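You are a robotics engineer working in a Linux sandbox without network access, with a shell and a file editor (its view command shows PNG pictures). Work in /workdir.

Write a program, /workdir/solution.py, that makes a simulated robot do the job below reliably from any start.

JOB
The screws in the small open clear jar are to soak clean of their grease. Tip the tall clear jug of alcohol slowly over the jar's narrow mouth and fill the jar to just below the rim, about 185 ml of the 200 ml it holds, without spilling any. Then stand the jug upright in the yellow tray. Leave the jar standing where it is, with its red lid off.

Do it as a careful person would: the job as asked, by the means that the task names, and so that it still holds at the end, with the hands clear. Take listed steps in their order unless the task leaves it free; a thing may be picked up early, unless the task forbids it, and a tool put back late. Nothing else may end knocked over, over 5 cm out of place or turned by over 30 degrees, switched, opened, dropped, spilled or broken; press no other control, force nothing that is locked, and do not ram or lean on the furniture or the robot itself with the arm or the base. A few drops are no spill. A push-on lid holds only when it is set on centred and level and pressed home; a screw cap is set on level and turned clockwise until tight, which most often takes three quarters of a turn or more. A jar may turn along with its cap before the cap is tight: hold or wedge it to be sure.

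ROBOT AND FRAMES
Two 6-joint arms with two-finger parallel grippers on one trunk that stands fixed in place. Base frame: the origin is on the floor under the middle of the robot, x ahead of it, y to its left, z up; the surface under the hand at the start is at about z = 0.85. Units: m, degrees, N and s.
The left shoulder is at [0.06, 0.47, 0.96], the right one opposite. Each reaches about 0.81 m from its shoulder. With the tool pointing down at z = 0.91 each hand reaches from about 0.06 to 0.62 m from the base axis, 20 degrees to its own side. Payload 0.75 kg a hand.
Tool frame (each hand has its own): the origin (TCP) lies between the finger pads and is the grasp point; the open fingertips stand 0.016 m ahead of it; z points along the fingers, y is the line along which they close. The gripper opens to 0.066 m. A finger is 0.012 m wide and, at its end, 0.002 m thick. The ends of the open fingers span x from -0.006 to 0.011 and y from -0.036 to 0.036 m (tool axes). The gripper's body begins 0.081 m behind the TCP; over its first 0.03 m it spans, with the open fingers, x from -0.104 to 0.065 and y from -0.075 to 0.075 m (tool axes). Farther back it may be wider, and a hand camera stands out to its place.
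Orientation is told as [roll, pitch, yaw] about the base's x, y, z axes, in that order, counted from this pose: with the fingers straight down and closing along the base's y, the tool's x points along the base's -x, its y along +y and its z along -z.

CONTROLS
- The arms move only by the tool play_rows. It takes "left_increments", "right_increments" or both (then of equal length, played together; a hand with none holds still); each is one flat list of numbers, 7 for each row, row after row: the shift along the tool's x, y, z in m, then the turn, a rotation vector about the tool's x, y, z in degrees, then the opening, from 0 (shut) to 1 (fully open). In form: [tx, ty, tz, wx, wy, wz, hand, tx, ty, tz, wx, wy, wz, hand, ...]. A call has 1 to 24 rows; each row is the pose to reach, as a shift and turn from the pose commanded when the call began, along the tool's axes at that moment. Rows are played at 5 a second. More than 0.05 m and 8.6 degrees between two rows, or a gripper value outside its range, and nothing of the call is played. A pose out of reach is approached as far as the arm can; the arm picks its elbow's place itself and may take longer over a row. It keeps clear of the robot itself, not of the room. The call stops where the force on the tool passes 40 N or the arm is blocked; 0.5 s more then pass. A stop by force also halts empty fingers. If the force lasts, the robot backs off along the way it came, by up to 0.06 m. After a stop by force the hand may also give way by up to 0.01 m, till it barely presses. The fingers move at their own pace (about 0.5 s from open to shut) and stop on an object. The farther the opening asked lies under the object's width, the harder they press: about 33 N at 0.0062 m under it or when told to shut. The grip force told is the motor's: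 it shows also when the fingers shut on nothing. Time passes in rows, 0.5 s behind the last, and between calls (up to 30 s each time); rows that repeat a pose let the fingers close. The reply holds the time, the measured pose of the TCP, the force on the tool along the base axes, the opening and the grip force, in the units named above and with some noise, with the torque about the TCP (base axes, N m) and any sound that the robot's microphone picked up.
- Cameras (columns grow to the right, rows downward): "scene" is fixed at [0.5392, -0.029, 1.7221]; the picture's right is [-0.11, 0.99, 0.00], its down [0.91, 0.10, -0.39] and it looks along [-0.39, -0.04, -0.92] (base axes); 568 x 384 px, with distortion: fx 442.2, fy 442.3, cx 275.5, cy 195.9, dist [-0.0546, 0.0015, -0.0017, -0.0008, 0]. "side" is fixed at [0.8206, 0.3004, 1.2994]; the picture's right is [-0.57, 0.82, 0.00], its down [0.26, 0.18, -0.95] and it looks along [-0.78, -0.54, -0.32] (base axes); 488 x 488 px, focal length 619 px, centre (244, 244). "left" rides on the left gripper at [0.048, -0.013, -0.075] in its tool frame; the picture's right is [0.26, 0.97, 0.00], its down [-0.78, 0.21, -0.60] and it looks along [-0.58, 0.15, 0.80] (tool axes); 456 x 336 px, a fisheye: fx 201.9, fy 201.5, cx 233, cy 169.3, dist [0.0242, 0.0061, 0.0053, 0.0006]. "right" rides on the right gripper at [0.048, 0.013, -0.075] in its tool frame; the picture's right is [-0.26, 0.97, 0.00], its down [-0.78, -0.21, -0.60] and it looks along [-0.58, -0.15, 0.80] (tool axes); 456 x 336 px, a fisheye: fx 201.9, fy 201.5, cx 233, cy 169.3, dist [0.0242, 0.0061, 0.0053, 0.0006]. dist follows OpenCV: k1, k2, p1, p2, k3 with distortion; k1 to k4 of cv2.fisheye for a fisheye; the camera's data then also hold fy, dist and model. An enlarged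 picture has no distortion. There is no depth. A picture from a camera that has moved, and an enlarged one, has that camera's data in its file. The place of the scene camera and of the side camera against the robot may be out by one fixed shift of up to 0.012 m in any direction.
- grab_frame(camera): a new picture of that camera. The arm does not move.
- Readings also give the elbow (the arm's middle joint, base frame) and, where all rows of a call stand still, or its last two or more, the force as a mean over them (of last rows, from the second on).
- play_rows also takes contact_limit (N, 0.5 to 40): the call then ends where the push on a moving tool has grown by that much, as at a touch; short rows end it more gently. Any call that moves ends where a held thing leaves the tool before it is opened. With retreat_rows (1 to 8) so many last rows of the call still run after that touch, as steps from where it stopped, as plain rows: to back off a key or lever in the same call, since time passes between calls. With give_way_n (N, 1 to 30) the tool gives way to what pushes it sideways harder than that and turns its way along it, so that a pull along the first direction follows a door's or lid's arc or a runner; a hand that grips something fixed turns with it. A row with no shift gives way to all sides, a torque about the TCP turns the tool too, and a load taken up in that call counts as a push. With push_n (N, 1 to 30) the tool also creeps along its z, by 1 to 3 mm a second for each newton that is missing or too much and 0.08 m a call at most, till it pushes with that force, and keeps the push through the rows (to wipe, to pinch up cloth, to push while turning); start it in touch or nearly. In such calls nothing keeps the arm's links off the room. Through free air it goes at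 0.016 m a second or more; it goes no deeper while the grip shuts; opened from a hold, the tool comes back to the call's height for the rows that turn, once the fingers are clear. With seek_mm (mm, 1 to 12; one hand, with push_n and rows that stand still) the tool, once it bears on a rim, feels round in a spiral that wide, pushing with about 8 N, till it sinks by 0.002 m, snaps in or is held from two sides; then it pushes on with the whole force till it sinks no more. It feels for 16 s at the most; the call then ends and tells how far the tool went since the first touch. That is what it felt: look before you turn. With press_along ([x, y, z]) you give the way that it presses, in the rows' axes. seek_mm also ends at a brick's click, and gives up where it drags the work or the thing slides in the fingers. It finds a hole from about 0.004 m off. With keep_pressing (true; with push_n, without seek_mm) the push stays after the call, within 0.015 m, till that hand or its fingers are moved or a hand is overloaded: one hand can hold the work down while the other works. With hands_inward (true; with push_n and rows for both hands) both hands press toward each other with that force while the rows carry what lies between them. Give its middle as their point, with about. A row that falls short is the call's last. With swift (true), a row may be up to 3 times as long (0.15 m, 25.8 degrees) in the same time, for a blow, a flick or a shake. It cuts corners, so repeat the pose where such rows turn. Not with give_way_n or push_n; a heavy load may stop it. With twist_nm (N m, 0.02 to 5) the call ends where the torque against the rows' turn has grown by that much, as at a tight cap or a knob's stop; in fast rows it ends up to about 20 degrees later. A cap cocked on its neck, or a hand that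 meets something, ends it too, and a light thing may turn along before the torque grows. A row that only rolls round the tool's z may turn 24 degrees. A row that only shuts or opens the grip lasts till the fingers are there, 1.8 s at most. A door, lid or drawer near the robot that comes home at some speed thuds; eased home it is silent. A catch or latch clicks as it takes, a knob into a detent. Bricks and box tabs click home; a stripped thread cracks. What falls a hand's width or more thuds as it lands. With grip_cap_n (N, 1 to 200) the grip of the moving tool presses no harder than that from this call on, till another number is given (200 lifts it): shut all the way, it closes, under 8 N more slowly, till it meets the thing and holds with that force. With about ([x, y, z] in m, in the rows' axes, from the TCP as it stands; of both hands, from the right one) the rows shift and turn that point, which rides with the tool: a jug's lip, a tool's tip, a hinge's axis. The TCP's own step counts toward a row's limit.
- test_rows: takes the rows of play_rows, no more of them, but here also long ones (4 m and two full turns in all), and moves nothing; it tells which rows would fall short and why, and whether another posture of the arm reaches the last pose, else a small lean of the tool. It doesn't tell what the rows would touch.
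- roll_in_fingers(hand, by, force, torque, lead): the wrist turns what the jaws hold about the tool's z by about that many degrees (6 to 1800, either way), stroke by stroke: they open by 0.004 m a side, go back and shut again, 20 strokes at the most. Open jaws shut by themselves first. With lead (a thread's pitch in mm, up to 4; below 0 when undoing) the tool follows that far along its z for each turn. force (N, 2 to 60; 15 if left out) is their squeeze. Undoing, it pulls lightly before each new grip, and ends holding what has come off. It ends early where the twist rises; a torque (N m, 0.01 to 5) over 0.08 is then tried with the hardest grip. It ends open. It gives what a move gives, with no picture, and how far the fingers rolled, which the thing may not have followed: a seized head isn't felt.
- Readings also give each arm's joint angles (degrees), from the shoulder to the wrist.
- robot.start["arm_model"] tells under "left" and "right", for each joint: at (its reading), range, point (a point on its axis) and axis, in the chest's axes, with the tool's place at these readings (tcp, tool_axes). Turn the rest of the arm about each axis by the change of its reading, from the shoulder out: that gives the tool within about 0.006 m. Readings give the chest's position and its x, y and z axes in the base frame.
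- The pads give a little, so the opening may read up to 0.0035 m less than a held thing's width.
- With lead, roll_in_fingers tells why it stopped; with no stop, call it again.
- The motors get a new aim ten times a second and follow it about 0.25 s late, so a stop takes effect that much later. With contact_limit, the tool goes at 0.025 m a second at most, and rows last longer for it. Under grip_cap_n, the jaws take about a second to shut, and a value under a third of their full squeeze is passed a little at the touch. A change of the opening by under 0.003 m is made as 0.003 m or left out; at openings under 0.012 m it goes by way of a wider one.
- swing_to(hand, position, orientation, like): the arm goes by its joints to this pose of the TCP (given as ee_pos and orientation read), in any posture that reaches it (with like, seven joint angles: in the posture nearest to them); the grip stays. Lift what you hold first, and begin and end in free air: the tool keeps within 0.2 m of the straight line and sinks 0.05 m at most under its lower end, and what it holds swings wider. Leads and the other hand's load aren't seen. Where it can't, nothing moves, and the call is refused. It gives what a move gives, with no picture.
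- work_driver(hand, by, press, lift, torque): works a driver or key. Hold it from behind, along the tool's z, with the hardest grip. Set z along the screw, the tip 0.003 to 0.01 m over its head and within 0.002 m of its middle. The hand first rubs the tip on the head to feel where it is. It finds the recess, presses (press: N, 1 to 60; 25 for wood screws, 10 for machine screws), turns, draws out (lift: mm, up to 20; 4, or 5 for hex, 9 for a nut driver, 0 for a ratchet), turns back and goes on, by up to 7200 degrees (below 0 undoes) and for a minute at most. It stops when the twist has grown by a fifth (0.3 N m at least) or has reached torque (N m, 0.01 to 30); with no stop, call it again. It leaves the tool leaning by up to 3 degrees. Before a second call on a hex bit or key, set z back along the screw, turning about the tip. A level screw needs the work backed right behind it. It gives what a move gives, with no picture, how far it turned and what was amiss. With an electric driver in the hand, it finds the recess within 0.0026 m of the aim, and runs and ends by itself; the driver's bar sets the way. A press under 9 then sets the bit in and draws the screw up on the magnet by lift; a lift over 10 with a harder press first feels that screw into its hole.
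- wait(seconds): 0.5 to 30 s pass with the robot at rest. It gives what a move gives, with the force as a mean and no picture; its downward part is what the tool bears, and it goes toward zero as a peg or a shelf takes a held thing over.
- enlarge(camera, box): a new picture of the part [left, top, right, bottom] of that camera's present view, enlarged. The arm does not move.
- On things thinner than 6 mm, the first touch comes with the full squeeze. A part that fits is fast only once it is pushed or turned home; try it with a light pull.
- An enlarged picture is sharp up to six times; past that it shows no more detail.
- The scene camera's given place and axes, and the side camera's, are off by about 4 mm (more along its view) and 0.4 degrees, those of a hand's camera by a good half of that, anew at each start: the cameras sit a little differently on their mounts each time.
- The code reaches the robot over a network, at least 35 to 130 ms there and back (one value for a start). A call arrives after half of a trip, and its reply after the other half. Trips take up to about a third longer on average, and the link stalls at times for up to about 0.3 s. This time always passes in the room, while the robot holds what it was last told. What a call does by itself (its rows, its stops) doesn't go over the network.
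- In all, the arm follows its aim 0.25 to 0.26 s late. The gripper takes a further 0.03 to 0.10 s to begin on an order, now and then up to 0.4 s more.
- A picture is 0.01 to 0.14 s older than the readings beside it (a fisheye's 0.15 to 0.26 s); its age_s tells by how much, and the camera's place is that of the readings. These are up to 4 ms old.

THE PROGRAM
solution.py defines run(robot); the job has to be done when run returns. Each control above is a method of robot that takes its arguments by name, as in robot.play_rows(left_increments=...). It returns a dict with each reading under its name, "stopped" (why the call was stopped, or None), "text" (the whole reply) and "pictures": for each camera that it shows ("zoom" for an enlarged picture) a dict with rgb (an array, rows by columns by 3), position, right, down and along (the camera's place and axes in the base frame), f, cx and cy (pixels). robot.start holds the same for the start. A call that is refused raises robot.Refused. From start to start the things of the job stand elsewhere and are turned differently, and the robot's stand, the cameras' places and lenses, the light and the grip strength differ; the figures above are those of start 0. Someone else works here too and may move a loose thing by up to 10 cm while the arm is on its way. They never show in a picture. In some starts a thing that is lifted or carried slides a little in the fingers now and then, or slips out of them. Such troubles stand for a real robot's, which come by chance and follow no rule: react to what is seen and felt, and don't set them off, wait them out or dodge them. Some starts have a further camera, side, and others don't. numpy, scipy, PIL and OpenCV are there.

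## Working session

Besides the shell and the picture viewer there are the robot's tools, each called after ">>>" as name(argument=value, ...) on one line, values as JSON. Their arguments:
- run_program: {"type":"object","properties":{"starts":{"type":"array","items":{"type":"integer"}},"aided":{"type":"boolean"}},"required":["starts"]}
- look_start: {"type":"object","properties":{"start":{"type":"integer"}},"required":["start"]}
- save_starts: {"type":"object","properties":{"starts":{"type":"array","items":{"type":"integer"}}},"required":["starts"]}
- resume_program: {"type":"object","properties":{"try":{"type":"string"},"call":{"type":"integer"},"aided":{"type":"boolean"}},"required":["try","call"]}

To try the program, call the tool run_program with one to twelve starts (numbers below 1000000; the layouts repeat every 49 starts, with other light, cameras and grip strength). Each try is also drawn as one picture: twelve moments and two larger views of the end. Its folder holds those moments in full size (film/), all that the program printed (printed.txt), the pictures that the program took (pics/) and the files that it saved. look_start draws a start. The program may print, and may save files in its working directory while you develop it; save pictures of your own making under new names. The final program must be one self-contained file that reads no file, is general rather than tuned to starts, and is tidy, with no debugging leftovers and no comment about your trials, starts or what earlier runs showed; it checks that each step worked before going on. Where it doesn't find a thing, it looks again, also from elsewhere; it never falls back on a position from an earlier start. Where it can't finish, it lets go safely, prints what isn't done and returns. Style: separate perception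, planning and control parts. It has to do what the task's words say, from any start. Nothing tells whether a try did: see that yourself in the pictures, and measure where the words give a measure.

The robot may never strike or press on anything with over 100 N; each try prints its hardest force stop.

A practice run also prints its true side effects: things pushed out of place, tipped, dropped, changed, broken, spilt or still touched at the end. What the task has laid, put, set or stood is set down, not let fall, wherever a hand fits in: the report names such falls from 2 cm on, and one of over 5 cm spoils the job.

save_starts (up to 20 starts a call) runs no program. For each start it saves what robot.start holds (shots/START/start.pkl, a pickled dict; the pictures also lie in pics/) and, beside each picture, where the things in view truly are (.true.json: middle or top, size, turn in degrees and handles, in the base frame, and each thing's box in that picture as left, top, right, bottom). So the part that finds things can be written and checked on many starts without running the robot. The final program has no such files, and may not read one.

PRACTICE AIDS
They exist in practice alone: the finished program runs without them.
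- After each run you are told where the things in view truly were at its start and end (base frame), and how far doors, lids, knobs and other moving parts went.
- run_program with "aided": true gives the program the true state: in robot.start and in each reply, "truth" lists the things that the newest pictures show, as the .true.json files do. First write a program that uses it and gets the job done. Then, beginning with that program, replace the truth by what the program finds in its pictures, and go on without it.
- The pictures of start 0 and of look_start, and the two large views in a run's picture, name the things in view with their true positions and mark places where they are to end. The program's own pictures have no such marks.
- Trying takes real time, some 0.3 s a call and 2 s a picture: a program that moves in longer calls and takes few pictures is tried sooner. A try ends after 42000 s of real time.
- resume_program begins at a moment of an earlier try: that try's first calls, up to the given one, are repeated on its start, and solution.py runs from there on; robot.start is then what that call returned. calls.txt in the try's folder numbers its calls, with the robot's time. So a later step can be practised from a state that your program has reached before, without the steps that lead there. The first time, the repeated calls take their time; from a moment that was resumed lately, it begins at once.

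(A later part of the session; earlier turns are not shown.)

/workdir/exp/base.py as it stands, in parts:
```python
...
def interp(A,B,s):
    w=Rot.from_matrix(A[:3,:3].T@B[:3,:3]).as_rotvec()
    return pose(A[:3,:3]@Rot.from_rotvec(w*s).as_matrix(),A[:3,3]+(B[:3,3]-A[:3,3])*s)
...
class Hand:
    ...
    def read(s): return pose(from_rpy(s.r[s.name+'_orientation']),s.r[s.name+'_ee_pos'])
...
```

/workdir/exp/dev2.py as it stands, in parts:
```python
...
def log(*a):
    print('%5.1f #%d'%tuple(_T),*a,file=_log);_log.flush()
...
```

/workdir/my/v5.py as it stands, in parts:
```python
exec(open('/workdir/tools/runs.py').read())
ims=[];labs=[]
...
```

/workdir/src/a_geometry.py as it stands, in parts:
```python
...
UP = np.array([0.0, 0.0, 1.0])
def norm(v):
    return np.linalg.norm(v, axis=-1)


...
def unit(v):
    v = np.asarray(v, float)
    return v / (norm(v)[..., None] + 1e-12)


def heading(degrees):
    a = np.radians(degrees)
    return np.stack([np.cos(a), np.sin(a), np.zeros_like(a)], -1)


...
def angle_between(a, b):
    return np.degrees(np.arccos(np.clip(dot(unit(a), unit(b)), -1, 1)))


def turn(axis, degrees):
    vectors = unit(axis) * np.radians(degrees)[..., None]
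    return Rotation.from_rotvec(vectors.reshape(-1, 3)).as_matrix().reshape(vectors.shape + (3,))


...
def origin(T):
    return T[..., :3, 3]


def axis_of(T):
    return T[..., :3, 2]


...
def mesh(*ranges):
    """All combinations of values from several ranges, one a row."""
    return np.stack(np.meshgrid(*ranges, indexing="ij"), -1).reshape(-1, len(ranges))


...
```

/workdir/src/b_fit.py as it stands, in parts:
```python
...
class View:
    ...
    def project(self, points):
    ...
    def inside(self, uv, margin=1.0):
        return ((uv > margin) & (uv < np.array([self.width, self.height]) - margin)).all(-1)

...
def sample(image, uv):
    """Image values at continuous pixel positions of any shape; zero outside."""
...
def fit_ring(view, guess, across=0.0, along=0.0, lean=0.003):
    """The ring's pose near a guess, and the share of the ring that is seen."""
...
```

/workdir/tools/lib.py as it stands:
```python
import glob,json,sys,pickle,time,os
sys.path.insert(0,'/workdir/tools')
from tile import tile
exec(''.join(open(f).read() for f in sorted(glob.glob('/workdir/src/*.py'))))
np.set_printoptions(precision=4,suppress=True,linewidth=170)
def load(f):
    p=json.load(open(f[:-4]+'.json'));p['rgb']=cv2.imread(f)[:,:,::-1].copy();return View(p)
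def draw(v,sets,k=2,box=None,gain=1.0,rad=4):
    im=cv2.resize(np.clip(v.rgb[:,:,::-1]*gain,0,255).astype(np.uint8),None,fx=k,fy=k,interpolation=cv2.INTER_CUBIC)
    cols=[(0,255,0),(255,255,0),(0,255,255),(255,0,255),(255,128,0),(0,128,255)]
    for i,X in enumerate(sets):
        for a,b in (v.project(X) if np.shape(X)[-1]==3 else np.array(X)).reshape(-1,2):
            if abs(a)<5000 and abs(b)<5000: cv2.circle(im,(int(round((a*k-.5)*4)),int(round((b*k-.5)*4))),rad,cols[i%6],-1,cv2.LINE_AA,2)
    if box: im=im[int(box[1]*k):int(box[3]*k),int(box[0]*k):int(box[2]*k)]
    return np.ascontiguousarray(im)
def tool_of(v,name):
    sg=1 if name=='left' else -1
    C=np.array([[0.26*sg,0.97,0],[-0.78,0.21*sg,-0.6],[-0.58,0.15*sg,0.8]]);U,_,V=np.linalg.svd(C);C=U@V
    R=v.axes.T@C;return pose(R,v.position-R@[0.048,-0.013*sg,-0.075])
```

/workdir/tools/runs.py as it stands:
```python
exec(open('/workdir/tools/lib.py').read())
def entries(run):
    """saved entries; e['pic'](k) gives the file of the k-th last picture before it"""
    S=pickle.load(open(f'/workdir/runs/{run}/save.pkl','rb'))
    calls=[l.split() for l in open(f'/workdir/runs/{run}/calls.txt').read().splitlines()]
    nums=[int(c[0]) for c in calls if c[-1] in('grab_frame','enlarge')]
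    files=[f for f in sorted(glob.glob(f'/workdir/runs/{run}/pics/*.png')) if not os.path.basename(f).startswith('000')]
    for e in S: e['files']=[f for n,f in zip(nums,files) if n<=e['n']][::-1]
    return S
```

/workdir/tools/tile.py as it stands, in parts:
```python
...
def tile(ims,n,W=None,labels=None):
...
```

View /workdir/my/a.png

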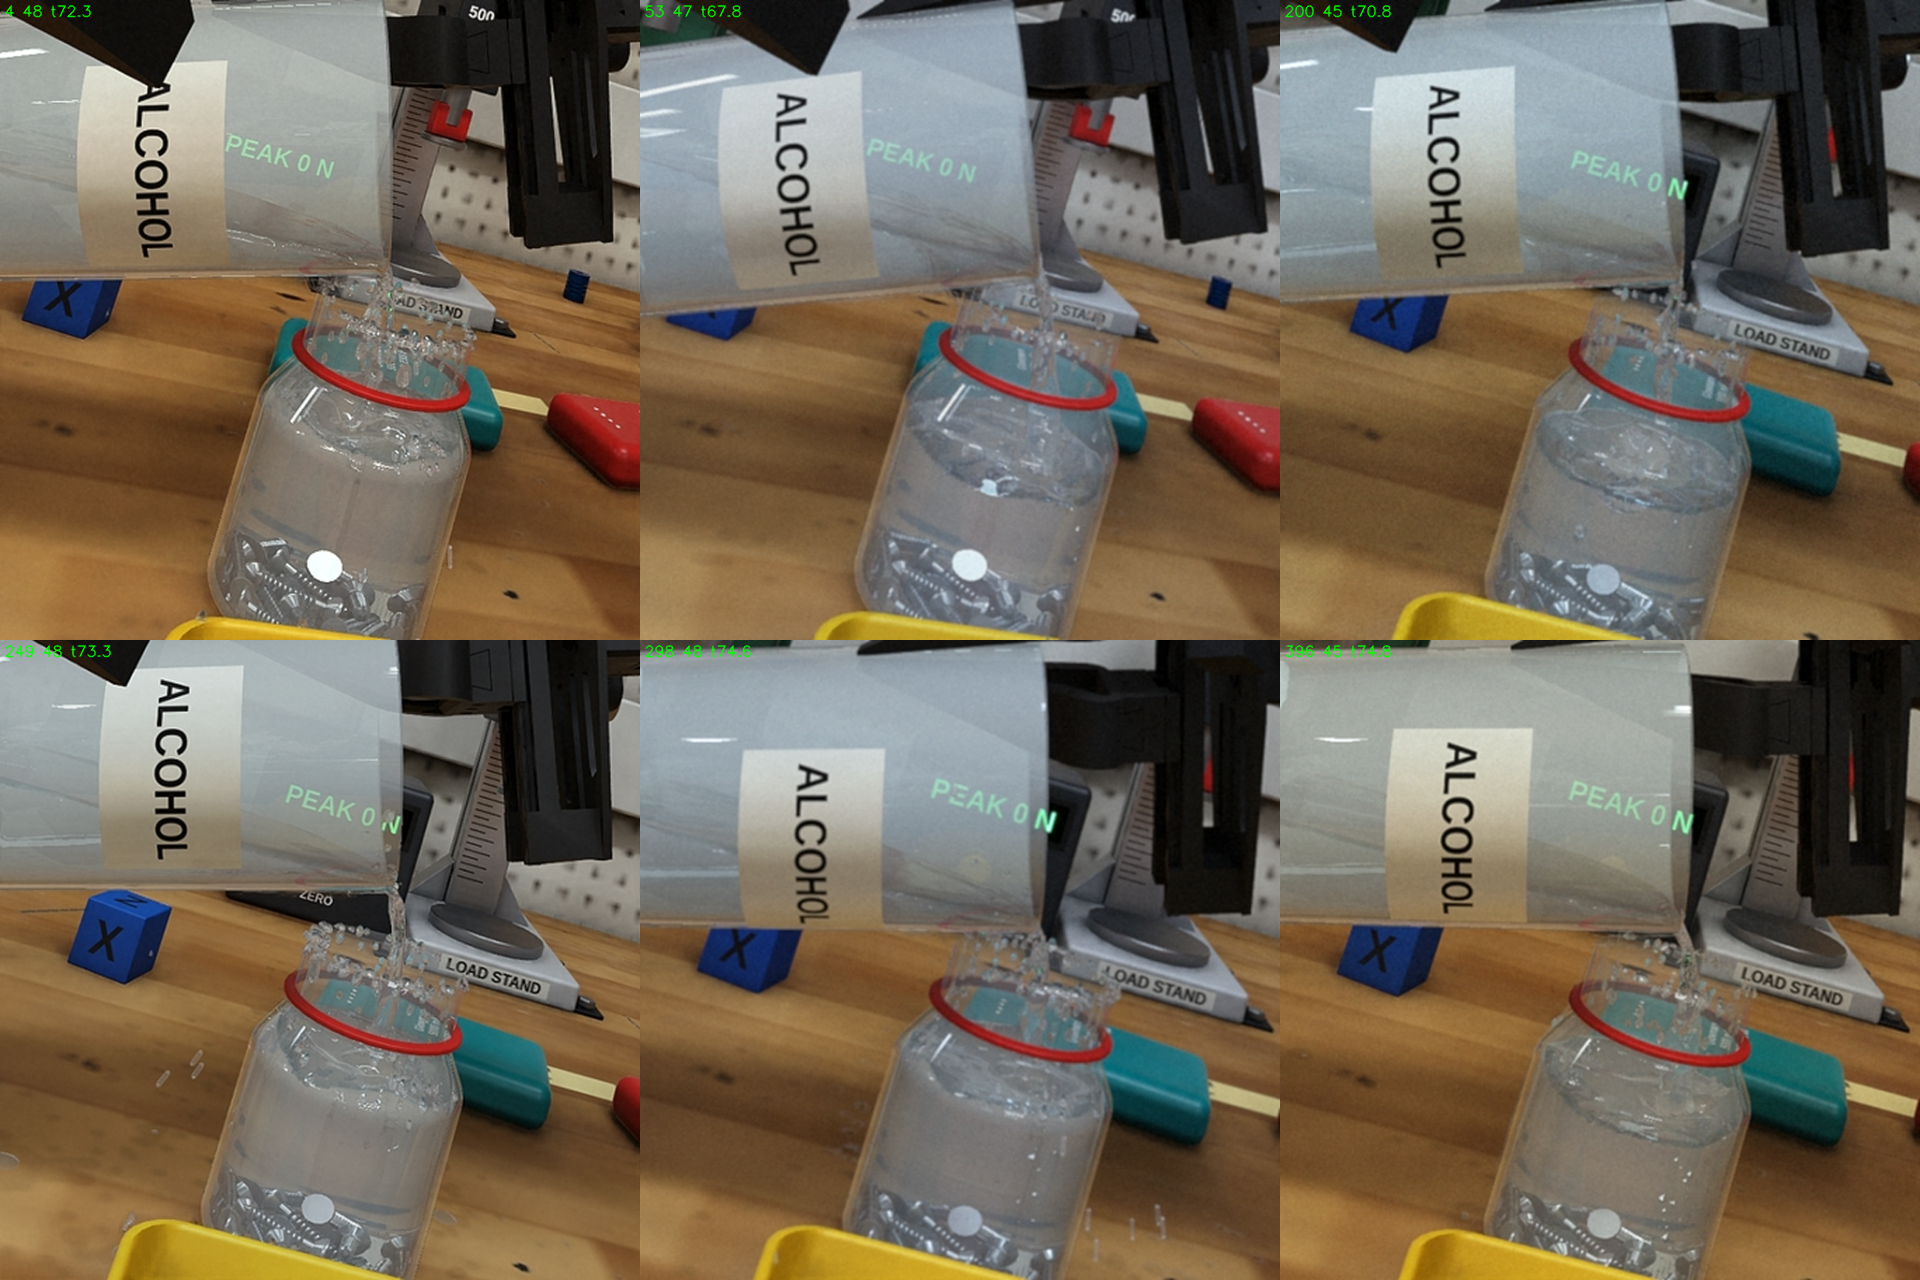

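```bash
cd /workdir; cat > my/w1.py <<'E'
exec(open('/workdir/tools/runs.py').read())
# rectify: plane through the jar's axis, facing the camera
def rect(v,ring,k=10,x=0.04,lo=-0.075,hi=0.028):
    up=axis_of(ring);side=unit(np.cross(up,v.position-origin(ring)))
    xs=np.arange(-x,x,0.001/k);zs=np.arange(hi,lo,-0.001/k)
    P=origin(ring)+zs[:,None,None]*up+xs[None,:,None]*side
    return sample(v.rgb,v.project(P)),xs,zs
ims=[]
for run in sys.argv[1:]:
  S=entries(run)
  e=[e for e in S if e['kind']=='level'][-1]
  v=load(e['files'][0])
  ring,sh=fit_ring(v,e['ring'],0.002,0.004,0.03)
  print(run,sh,(origin(ring)-origin(e['ring']))*1000,angle_between(axis_of(ring),axis_of(e['ring'])),90-angle_between(axis_of(ring),v.position-origin(ring)),norm(v.position-origin(ring)))
  im,xs,zs=rect(v,ring)
  im=np.clip(im[:,:,::-1]*170/np.percentile(im,80),0,255).astype(np.uint8).copy()
  for z in range(-70,26,5):
      y=int((0.028-z/1000)*10000);cv2.line(im,(0,y),(25,y),(0,255,0),1);cv2.putText(im,str(z),(28,y+4),0,0.45,(0,255,0));cv2.line(im,(775,y),(800,y),(0,255,0),1)
  for x in (-33,-30,-25,25,30,33):
      u=int((x+40)*10)
      for y in range(0,im.shape[0],50): cv2.line(im,(u,y),(u,y+8),(0,255,255),1)
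  ims.append(im)
cv2.imwrite('my/a.png',np.hstack(ims))
E
python my/w1.py 010_start4 010_start494; sed -n 40,55p runs/010_start53/calls.txt
```

```text
010_start4 0.6805555555555556 [0.556  0.4502 0.1393] 0.7783430462388372 17.923633837641418 0.2872956429019217
010_start494 0.9305555555555556 [ 0.4018 -0.1502  0.2016] 0.40130272988006505 15.602157028652016 0.28516891362816293
40 42.1 s enlarge
41 44.0 s play_rows
42 44.0 s grab_frame
43 44.1 s enlarge
44 44.3 s enlarge
45 49.8 s play_rows
46 49.8 s grab_frame
47 49.9 s enlarge
48 52.7 s play_rows
49 52.7 s grab_frame
50 52.8 s enlarge
51 54.5 s wait
52 54.5 s enlarge
53 57.9 s play_rows
54 57.9 s grab_frame
55 61.5 s play_rows
```

View /workdir/my/a.png

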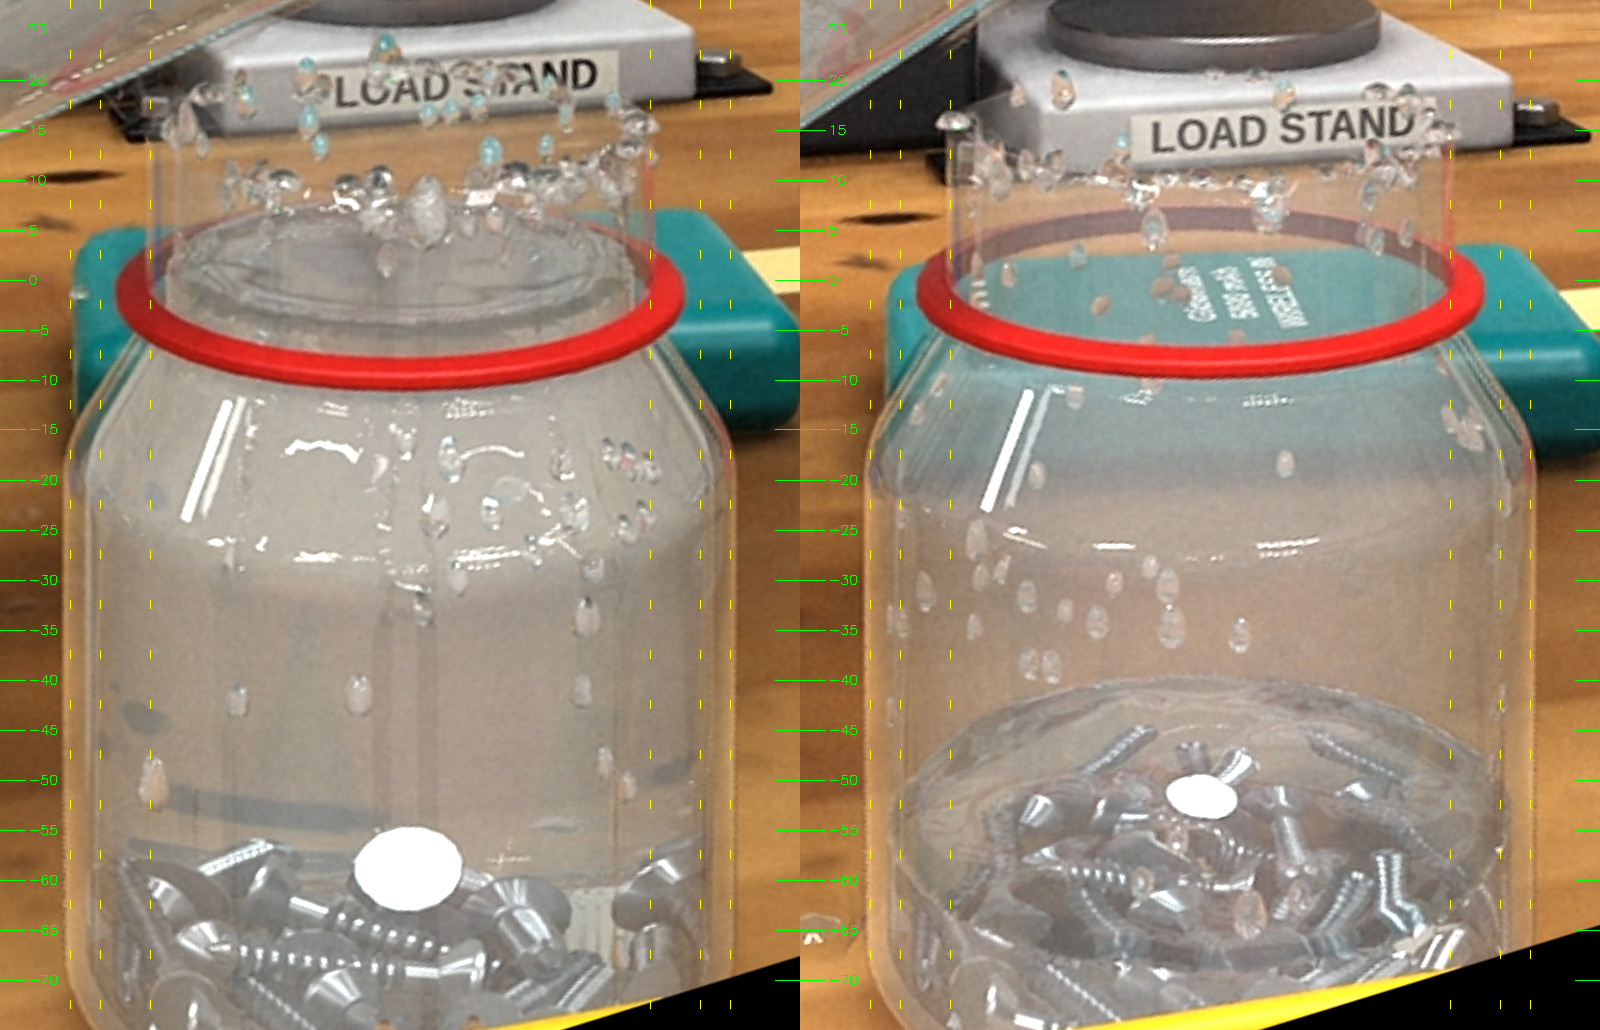

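```bash
cd /workdir; cat > my/w2.py <<'E'
exec(open('/workdir/tools/runs.py').read())
def rect(v,ring,k=7,x=0.034,lo=-0.02,hi=0.028):
    up=axis_of(ring);side=unit(np.cross(up,v.position-origin(ring)))
    xs=np.arange(-x,x,0.001/k);zs=np.arange(hi,lo,-0.001/k)
    P=origin(ring)+zs[:,None,None]*up+xs[None,:,None]*side
    return sample(v.rgb,v.project(P)),xs,zs
ims=[];labs=[]
for run in sys.argv[1:]:
  S=entries(run)
  ms=[e for e in S if e['kind']=='measure']
  if not ms: continue
  def pic(e):
      fs=[f for f in e['files'][:3] if 'zoom' in f]
      return load(fs[1] if e.get('scene') else fs[0])
  for e in (ms[2],ms[-1]):
    v=pic(e);ring=e['ring']
    im,xs,zs=rect(v,ring)
    im=np.clip(im[:,:,::-1]*170/np.percentile(im,80),0,255).astype(np.uint8).copy()
    for z in range(-15,26,5):
      y=int((0.028-z/1000)*7000);cv2.line(im,(0,y),(15,y),(0,255,0),1);cv2.putText(im,str(z),(18,y+4),0,0.4,(0,255,0))
    cv2.putText(im,'%s el%.0f'%(run,90-angle_between(axis_of(ring),v.position-origin(ring))),(200,14),0,0.5,(0,255,0))
    ims.append(im)
while len(ims)%4: ims.append(ims[0]*0)
cv2.imwrite('my/a.png',np.vstack([np.hstack(ims[i:i+4]) for i in range(0,len(ims),4)]))
E
python my/w2.py 009_start0 009_start12 009_start2 009_start20 009_start25 009_start3 009_start4 009_start9 008_start0 008_start2 008_start3 008_start4; ls runs | head -50 | tr '\n' ' '
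```

```text
003_start6 004_start0 005_start0 006_start0 006_start49 007_start15 007_start19 007_start27 007_start31 007_start6 007_start9 008_start0 008_start2 008_start3 008_start4 009_start0 009_start12 009_start2 009_start20 009_start25 009_start3 009_start4 009_start9 010_start102 010_start151 010_start200 010_start249 010_start298 010_start347 010_start396 010_start4 010_start445 010_start494 010_start53 010_start543 
```

View /workdir/my/a.png

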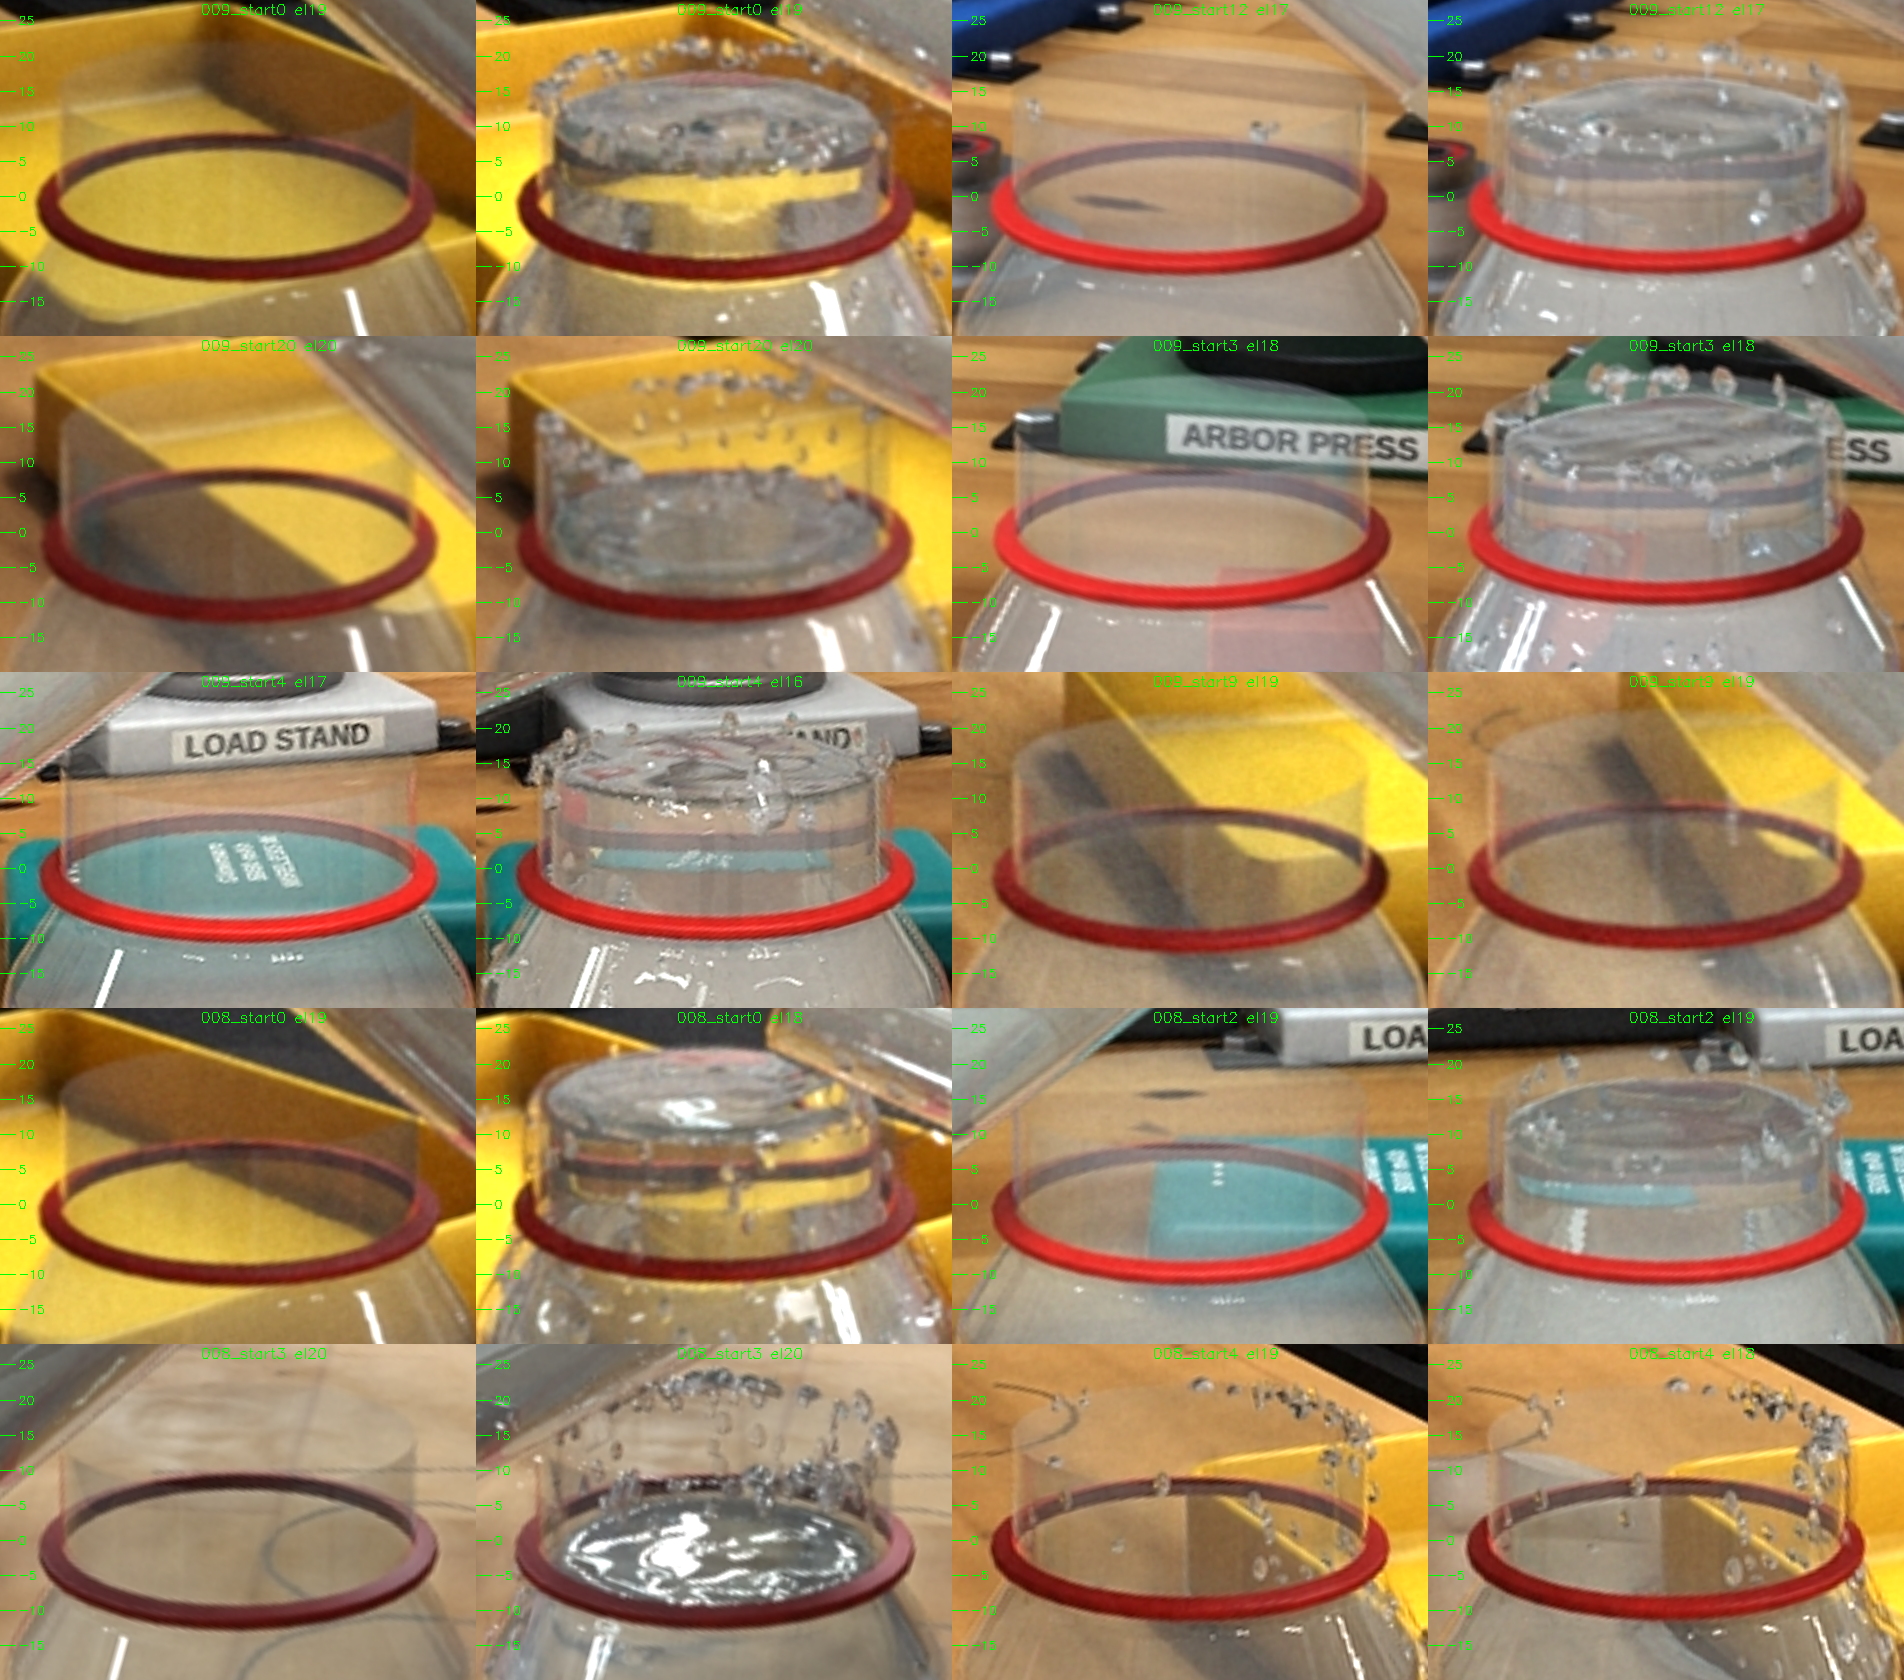

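```bash
cd /workdir; cat > my/lv.py <<'E'
exec(open('/workdir/tools/runs.py').read())
def series(run):
    """(empty view, [(entry, view)]) of the last pour of a run"""
    S=entries(run)
    ms=[e for e in S if e['kind'] in('measure','level')]
    def pic(e):
      fs=[f for f in e['files'][:3] if 'zoom' in f]
      return load(fs[1] if e.get('scene') else fs[0])
    out=[(e,pic(e)) for e in ms]
    i=max(k for k,(e,v) in enumerate(out) if e['kind']=='measure' and e['state'][3]<e['brim']-0.5 and (k==0 or out[k-1][0]['kind']=='measure') and e.get('scene',run[:3]<'010') and (k==0 or out[k-1][0]['state'][3]<e['state'][3]))
    return out[i],out[i+1:]
def jar_bore(h): return np.interp(h,[-0.018,-0.002],[0.031,0.023])
E
cat > my/w3.py <<'E'
exec(open('/workdir/my/lv.py').read())
ims=[]
H=np.arange(0.022,-0.06,-0.00033)
for run in sys.argv[1:]:
    (e0,v0),rest=series(run)
    ring=e0['ring'];up=axis_of(ring);away=unit(np.cross(up,np.cross(origin(ring)-v0.position,up)))
    s=turn(up,np.linspace(-80,80,110))@away
    P=origin(ring)+H[:,None,None]*up+jar_bore(H)[:,None,None]*s
    def L(v): return np.log(sample(cv2.GaussianBlur(v.rgb,(0,0),0.8),v.project(P))+20)
    A=L(v0);row=[]
    if len(rest)>8: rest=[rest[int(i)] for i in np.linspace(2,len(rest)-1,8)]
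    for e,v in rest[-8:]:
        B=L(v);d=norm(B-A)
        im=np.hstack([np.clip((np.exp(B)-20)[:,:,::-1]*170/np.percentile(v.rgb,80),0,255),np.repeat(np.clip(d*700,0,255)[...,None],3,2)]).astype(np.uint8).copy()
        for z in range(-50,21,10):
            y=int((0.022-z/1000)/0.00033);cv2.line(im,(105,y),(115,y),(0,255,0),1)
        cv2.putText(im,'%s %d'%(run[1:],e['n']),(2,240),0,0.4,(0,255,0));row.append(im)
    while len(row)<8: row.append(row[0]*0)
    ims.append(np.hstack(row))
cv2.imwrite('my/a.png',np.vstack(ims))
E
python my/w3.py 009_start0 009_start12 009_start20 009_start3 009_start4 010_start151 010_start396
```

```text
(no output)
```

View /workdir/my/a.png

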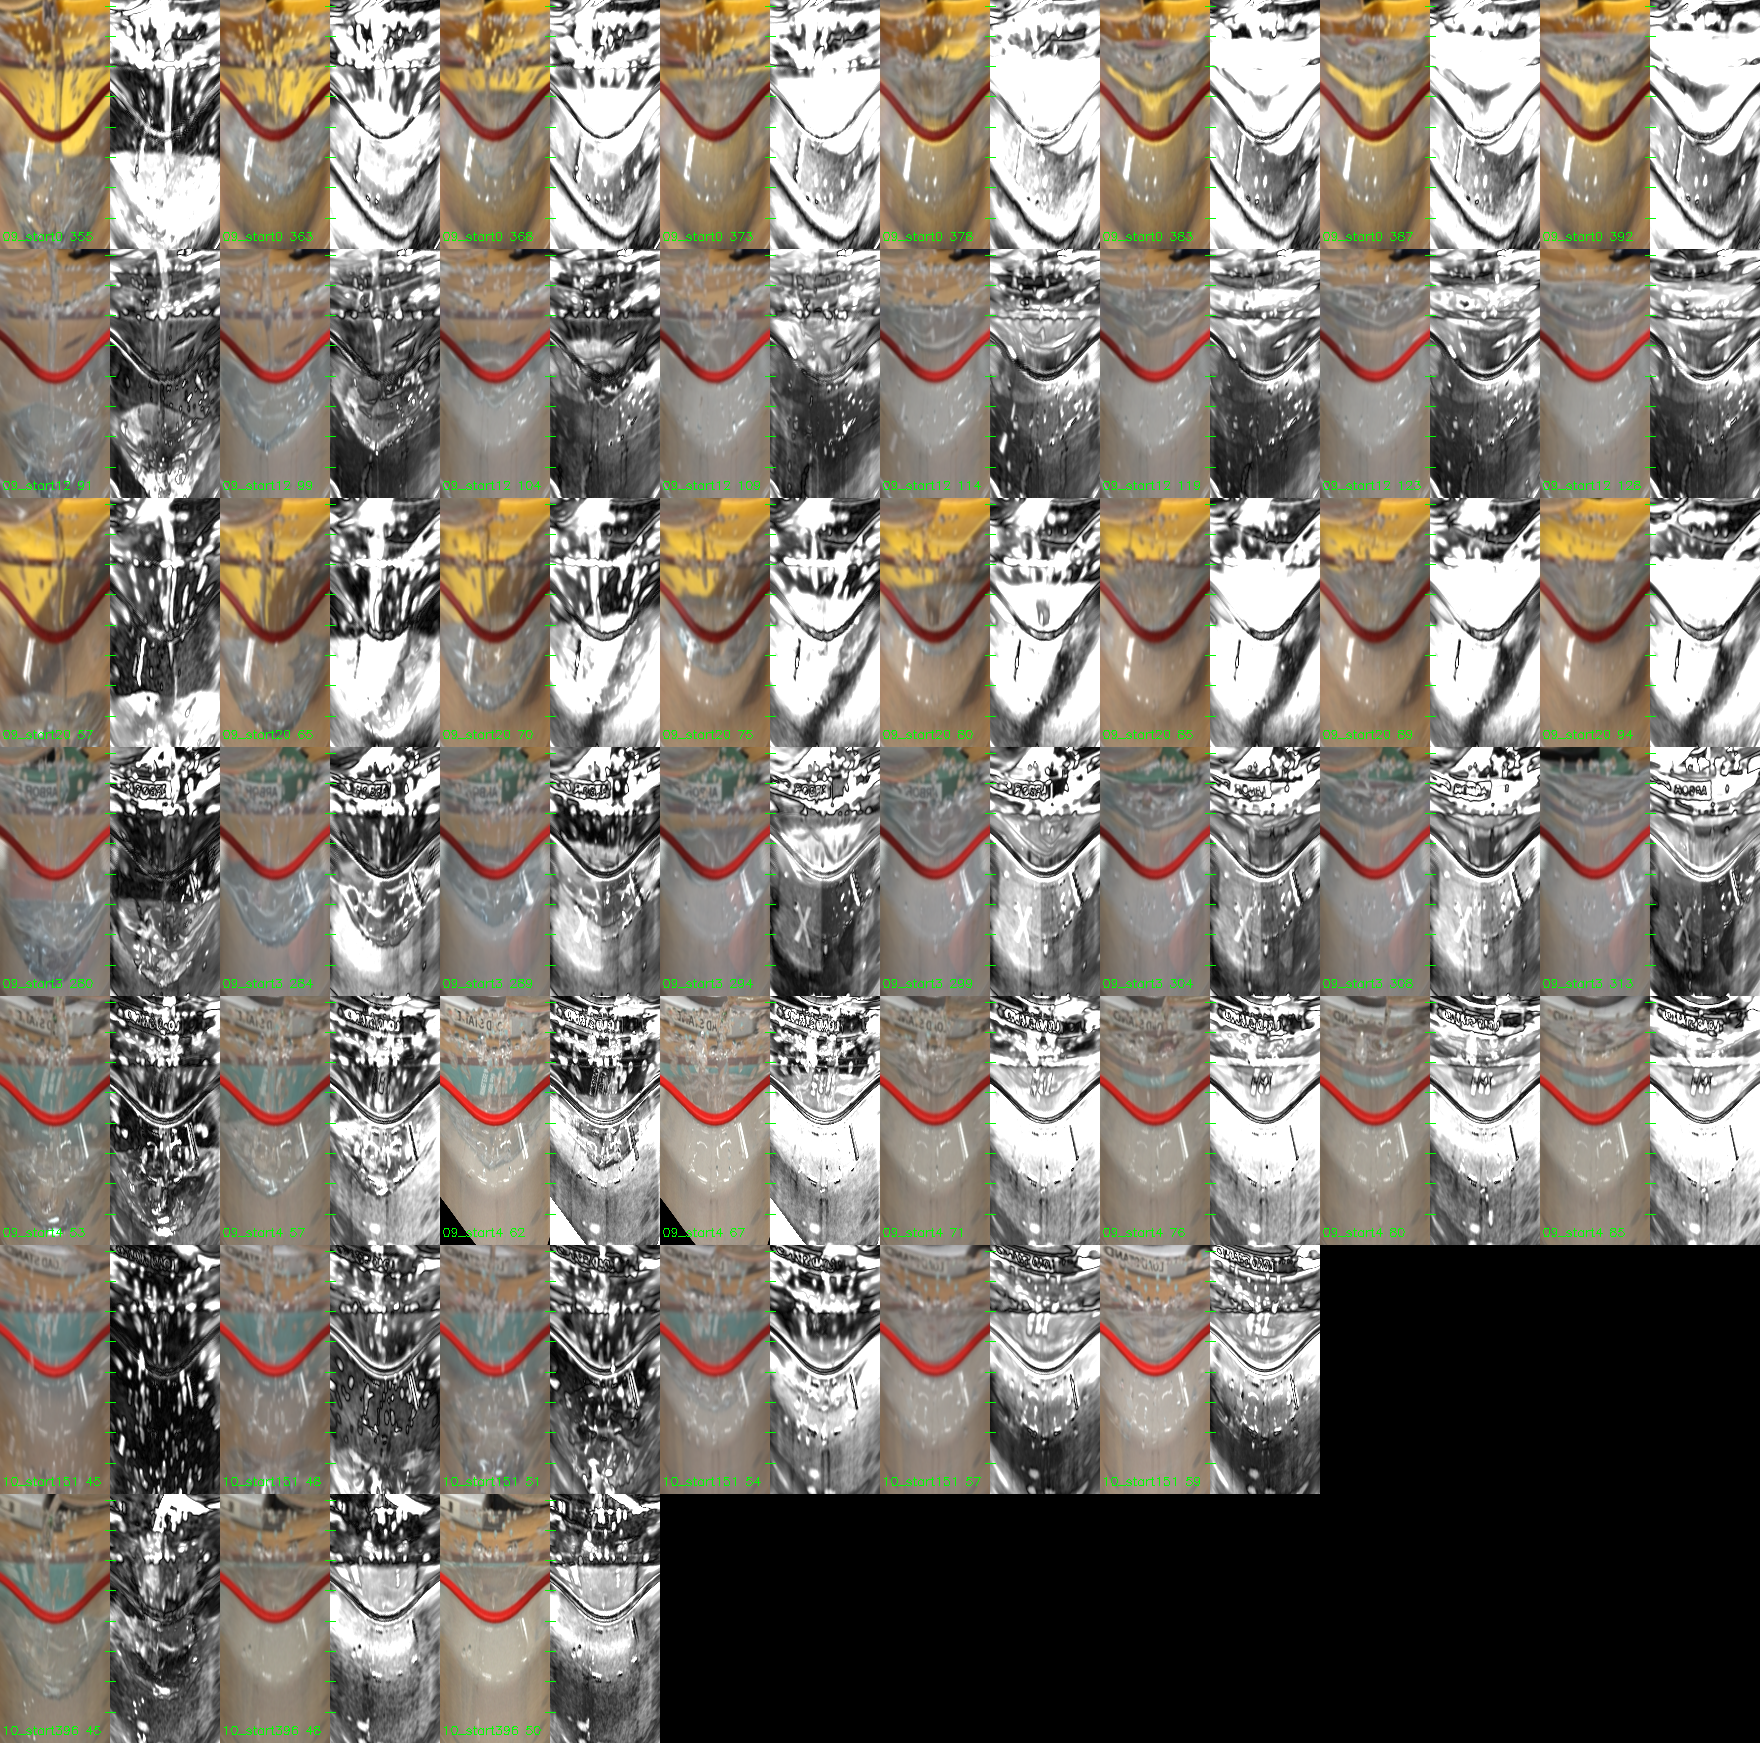

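```bash
cd /workdir; cat > my/wet2.py <<'E'
exec(open('/workdir/tools/runs.py').read())
import re
ims=[];labs=[]
for run in sys.argv[3:]:
    S=[e for e in entries(run) if e['kind']=='wet']
    if len(S)<4: continue
    log=open(f'runs/{run}/log.txt').read()
    jar=S[0]['jar'];y=re.findall(r'take_places yaw (\S+)',log)
    if not y: continue
    yaw=float(y[-1])
    s=np.arange(-0.15,0.15,0.0005);n=len(s)
    g=mesh(s,s,[0.0]);P=jar*[1,1,0]+0.85*UP+g[:,1:2]*heading(yaw)-g[:,0:1]*heading(yaw+90)
    def get(es):
        out=np.zeros((n,n))
        for e in es:
            v=load(e['files'][0]);uv=v.project(P).reshape(n,n,2)
            out=np.where(v.inside(uv,2),np.log(sample(cv2.GaussianBlur(v.rgb,(0,0),1.0),uv)+10).mean(-1),out)
        return out
    A,B=get(S[:2]),get(S[-2:])
    d=B-A;d-=np.median(d[A>0]);d[(A==0)|(B==0)]=0
    st=re.findall(r'style (.*)',log)
    ims.append(cv2.cvtColor(np.clip(128+d*900,0,255).astype(np.uint8),cv2.COLOR_GRAY2BGR));labs.append(run+' '+(st[0] if st else ''))
cv2.imwrite('my/a.png',tile(ims,int(sys.argv[1]),int(sys.argv[2]),labs))
E
python my/wet2.py 4 480 010_start4 010_start53 010_start151 010_start200 010_start249 010_start298 010_start347 010_start396 010_start445 010_start494 010_start543
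```

```text
(no output)
```

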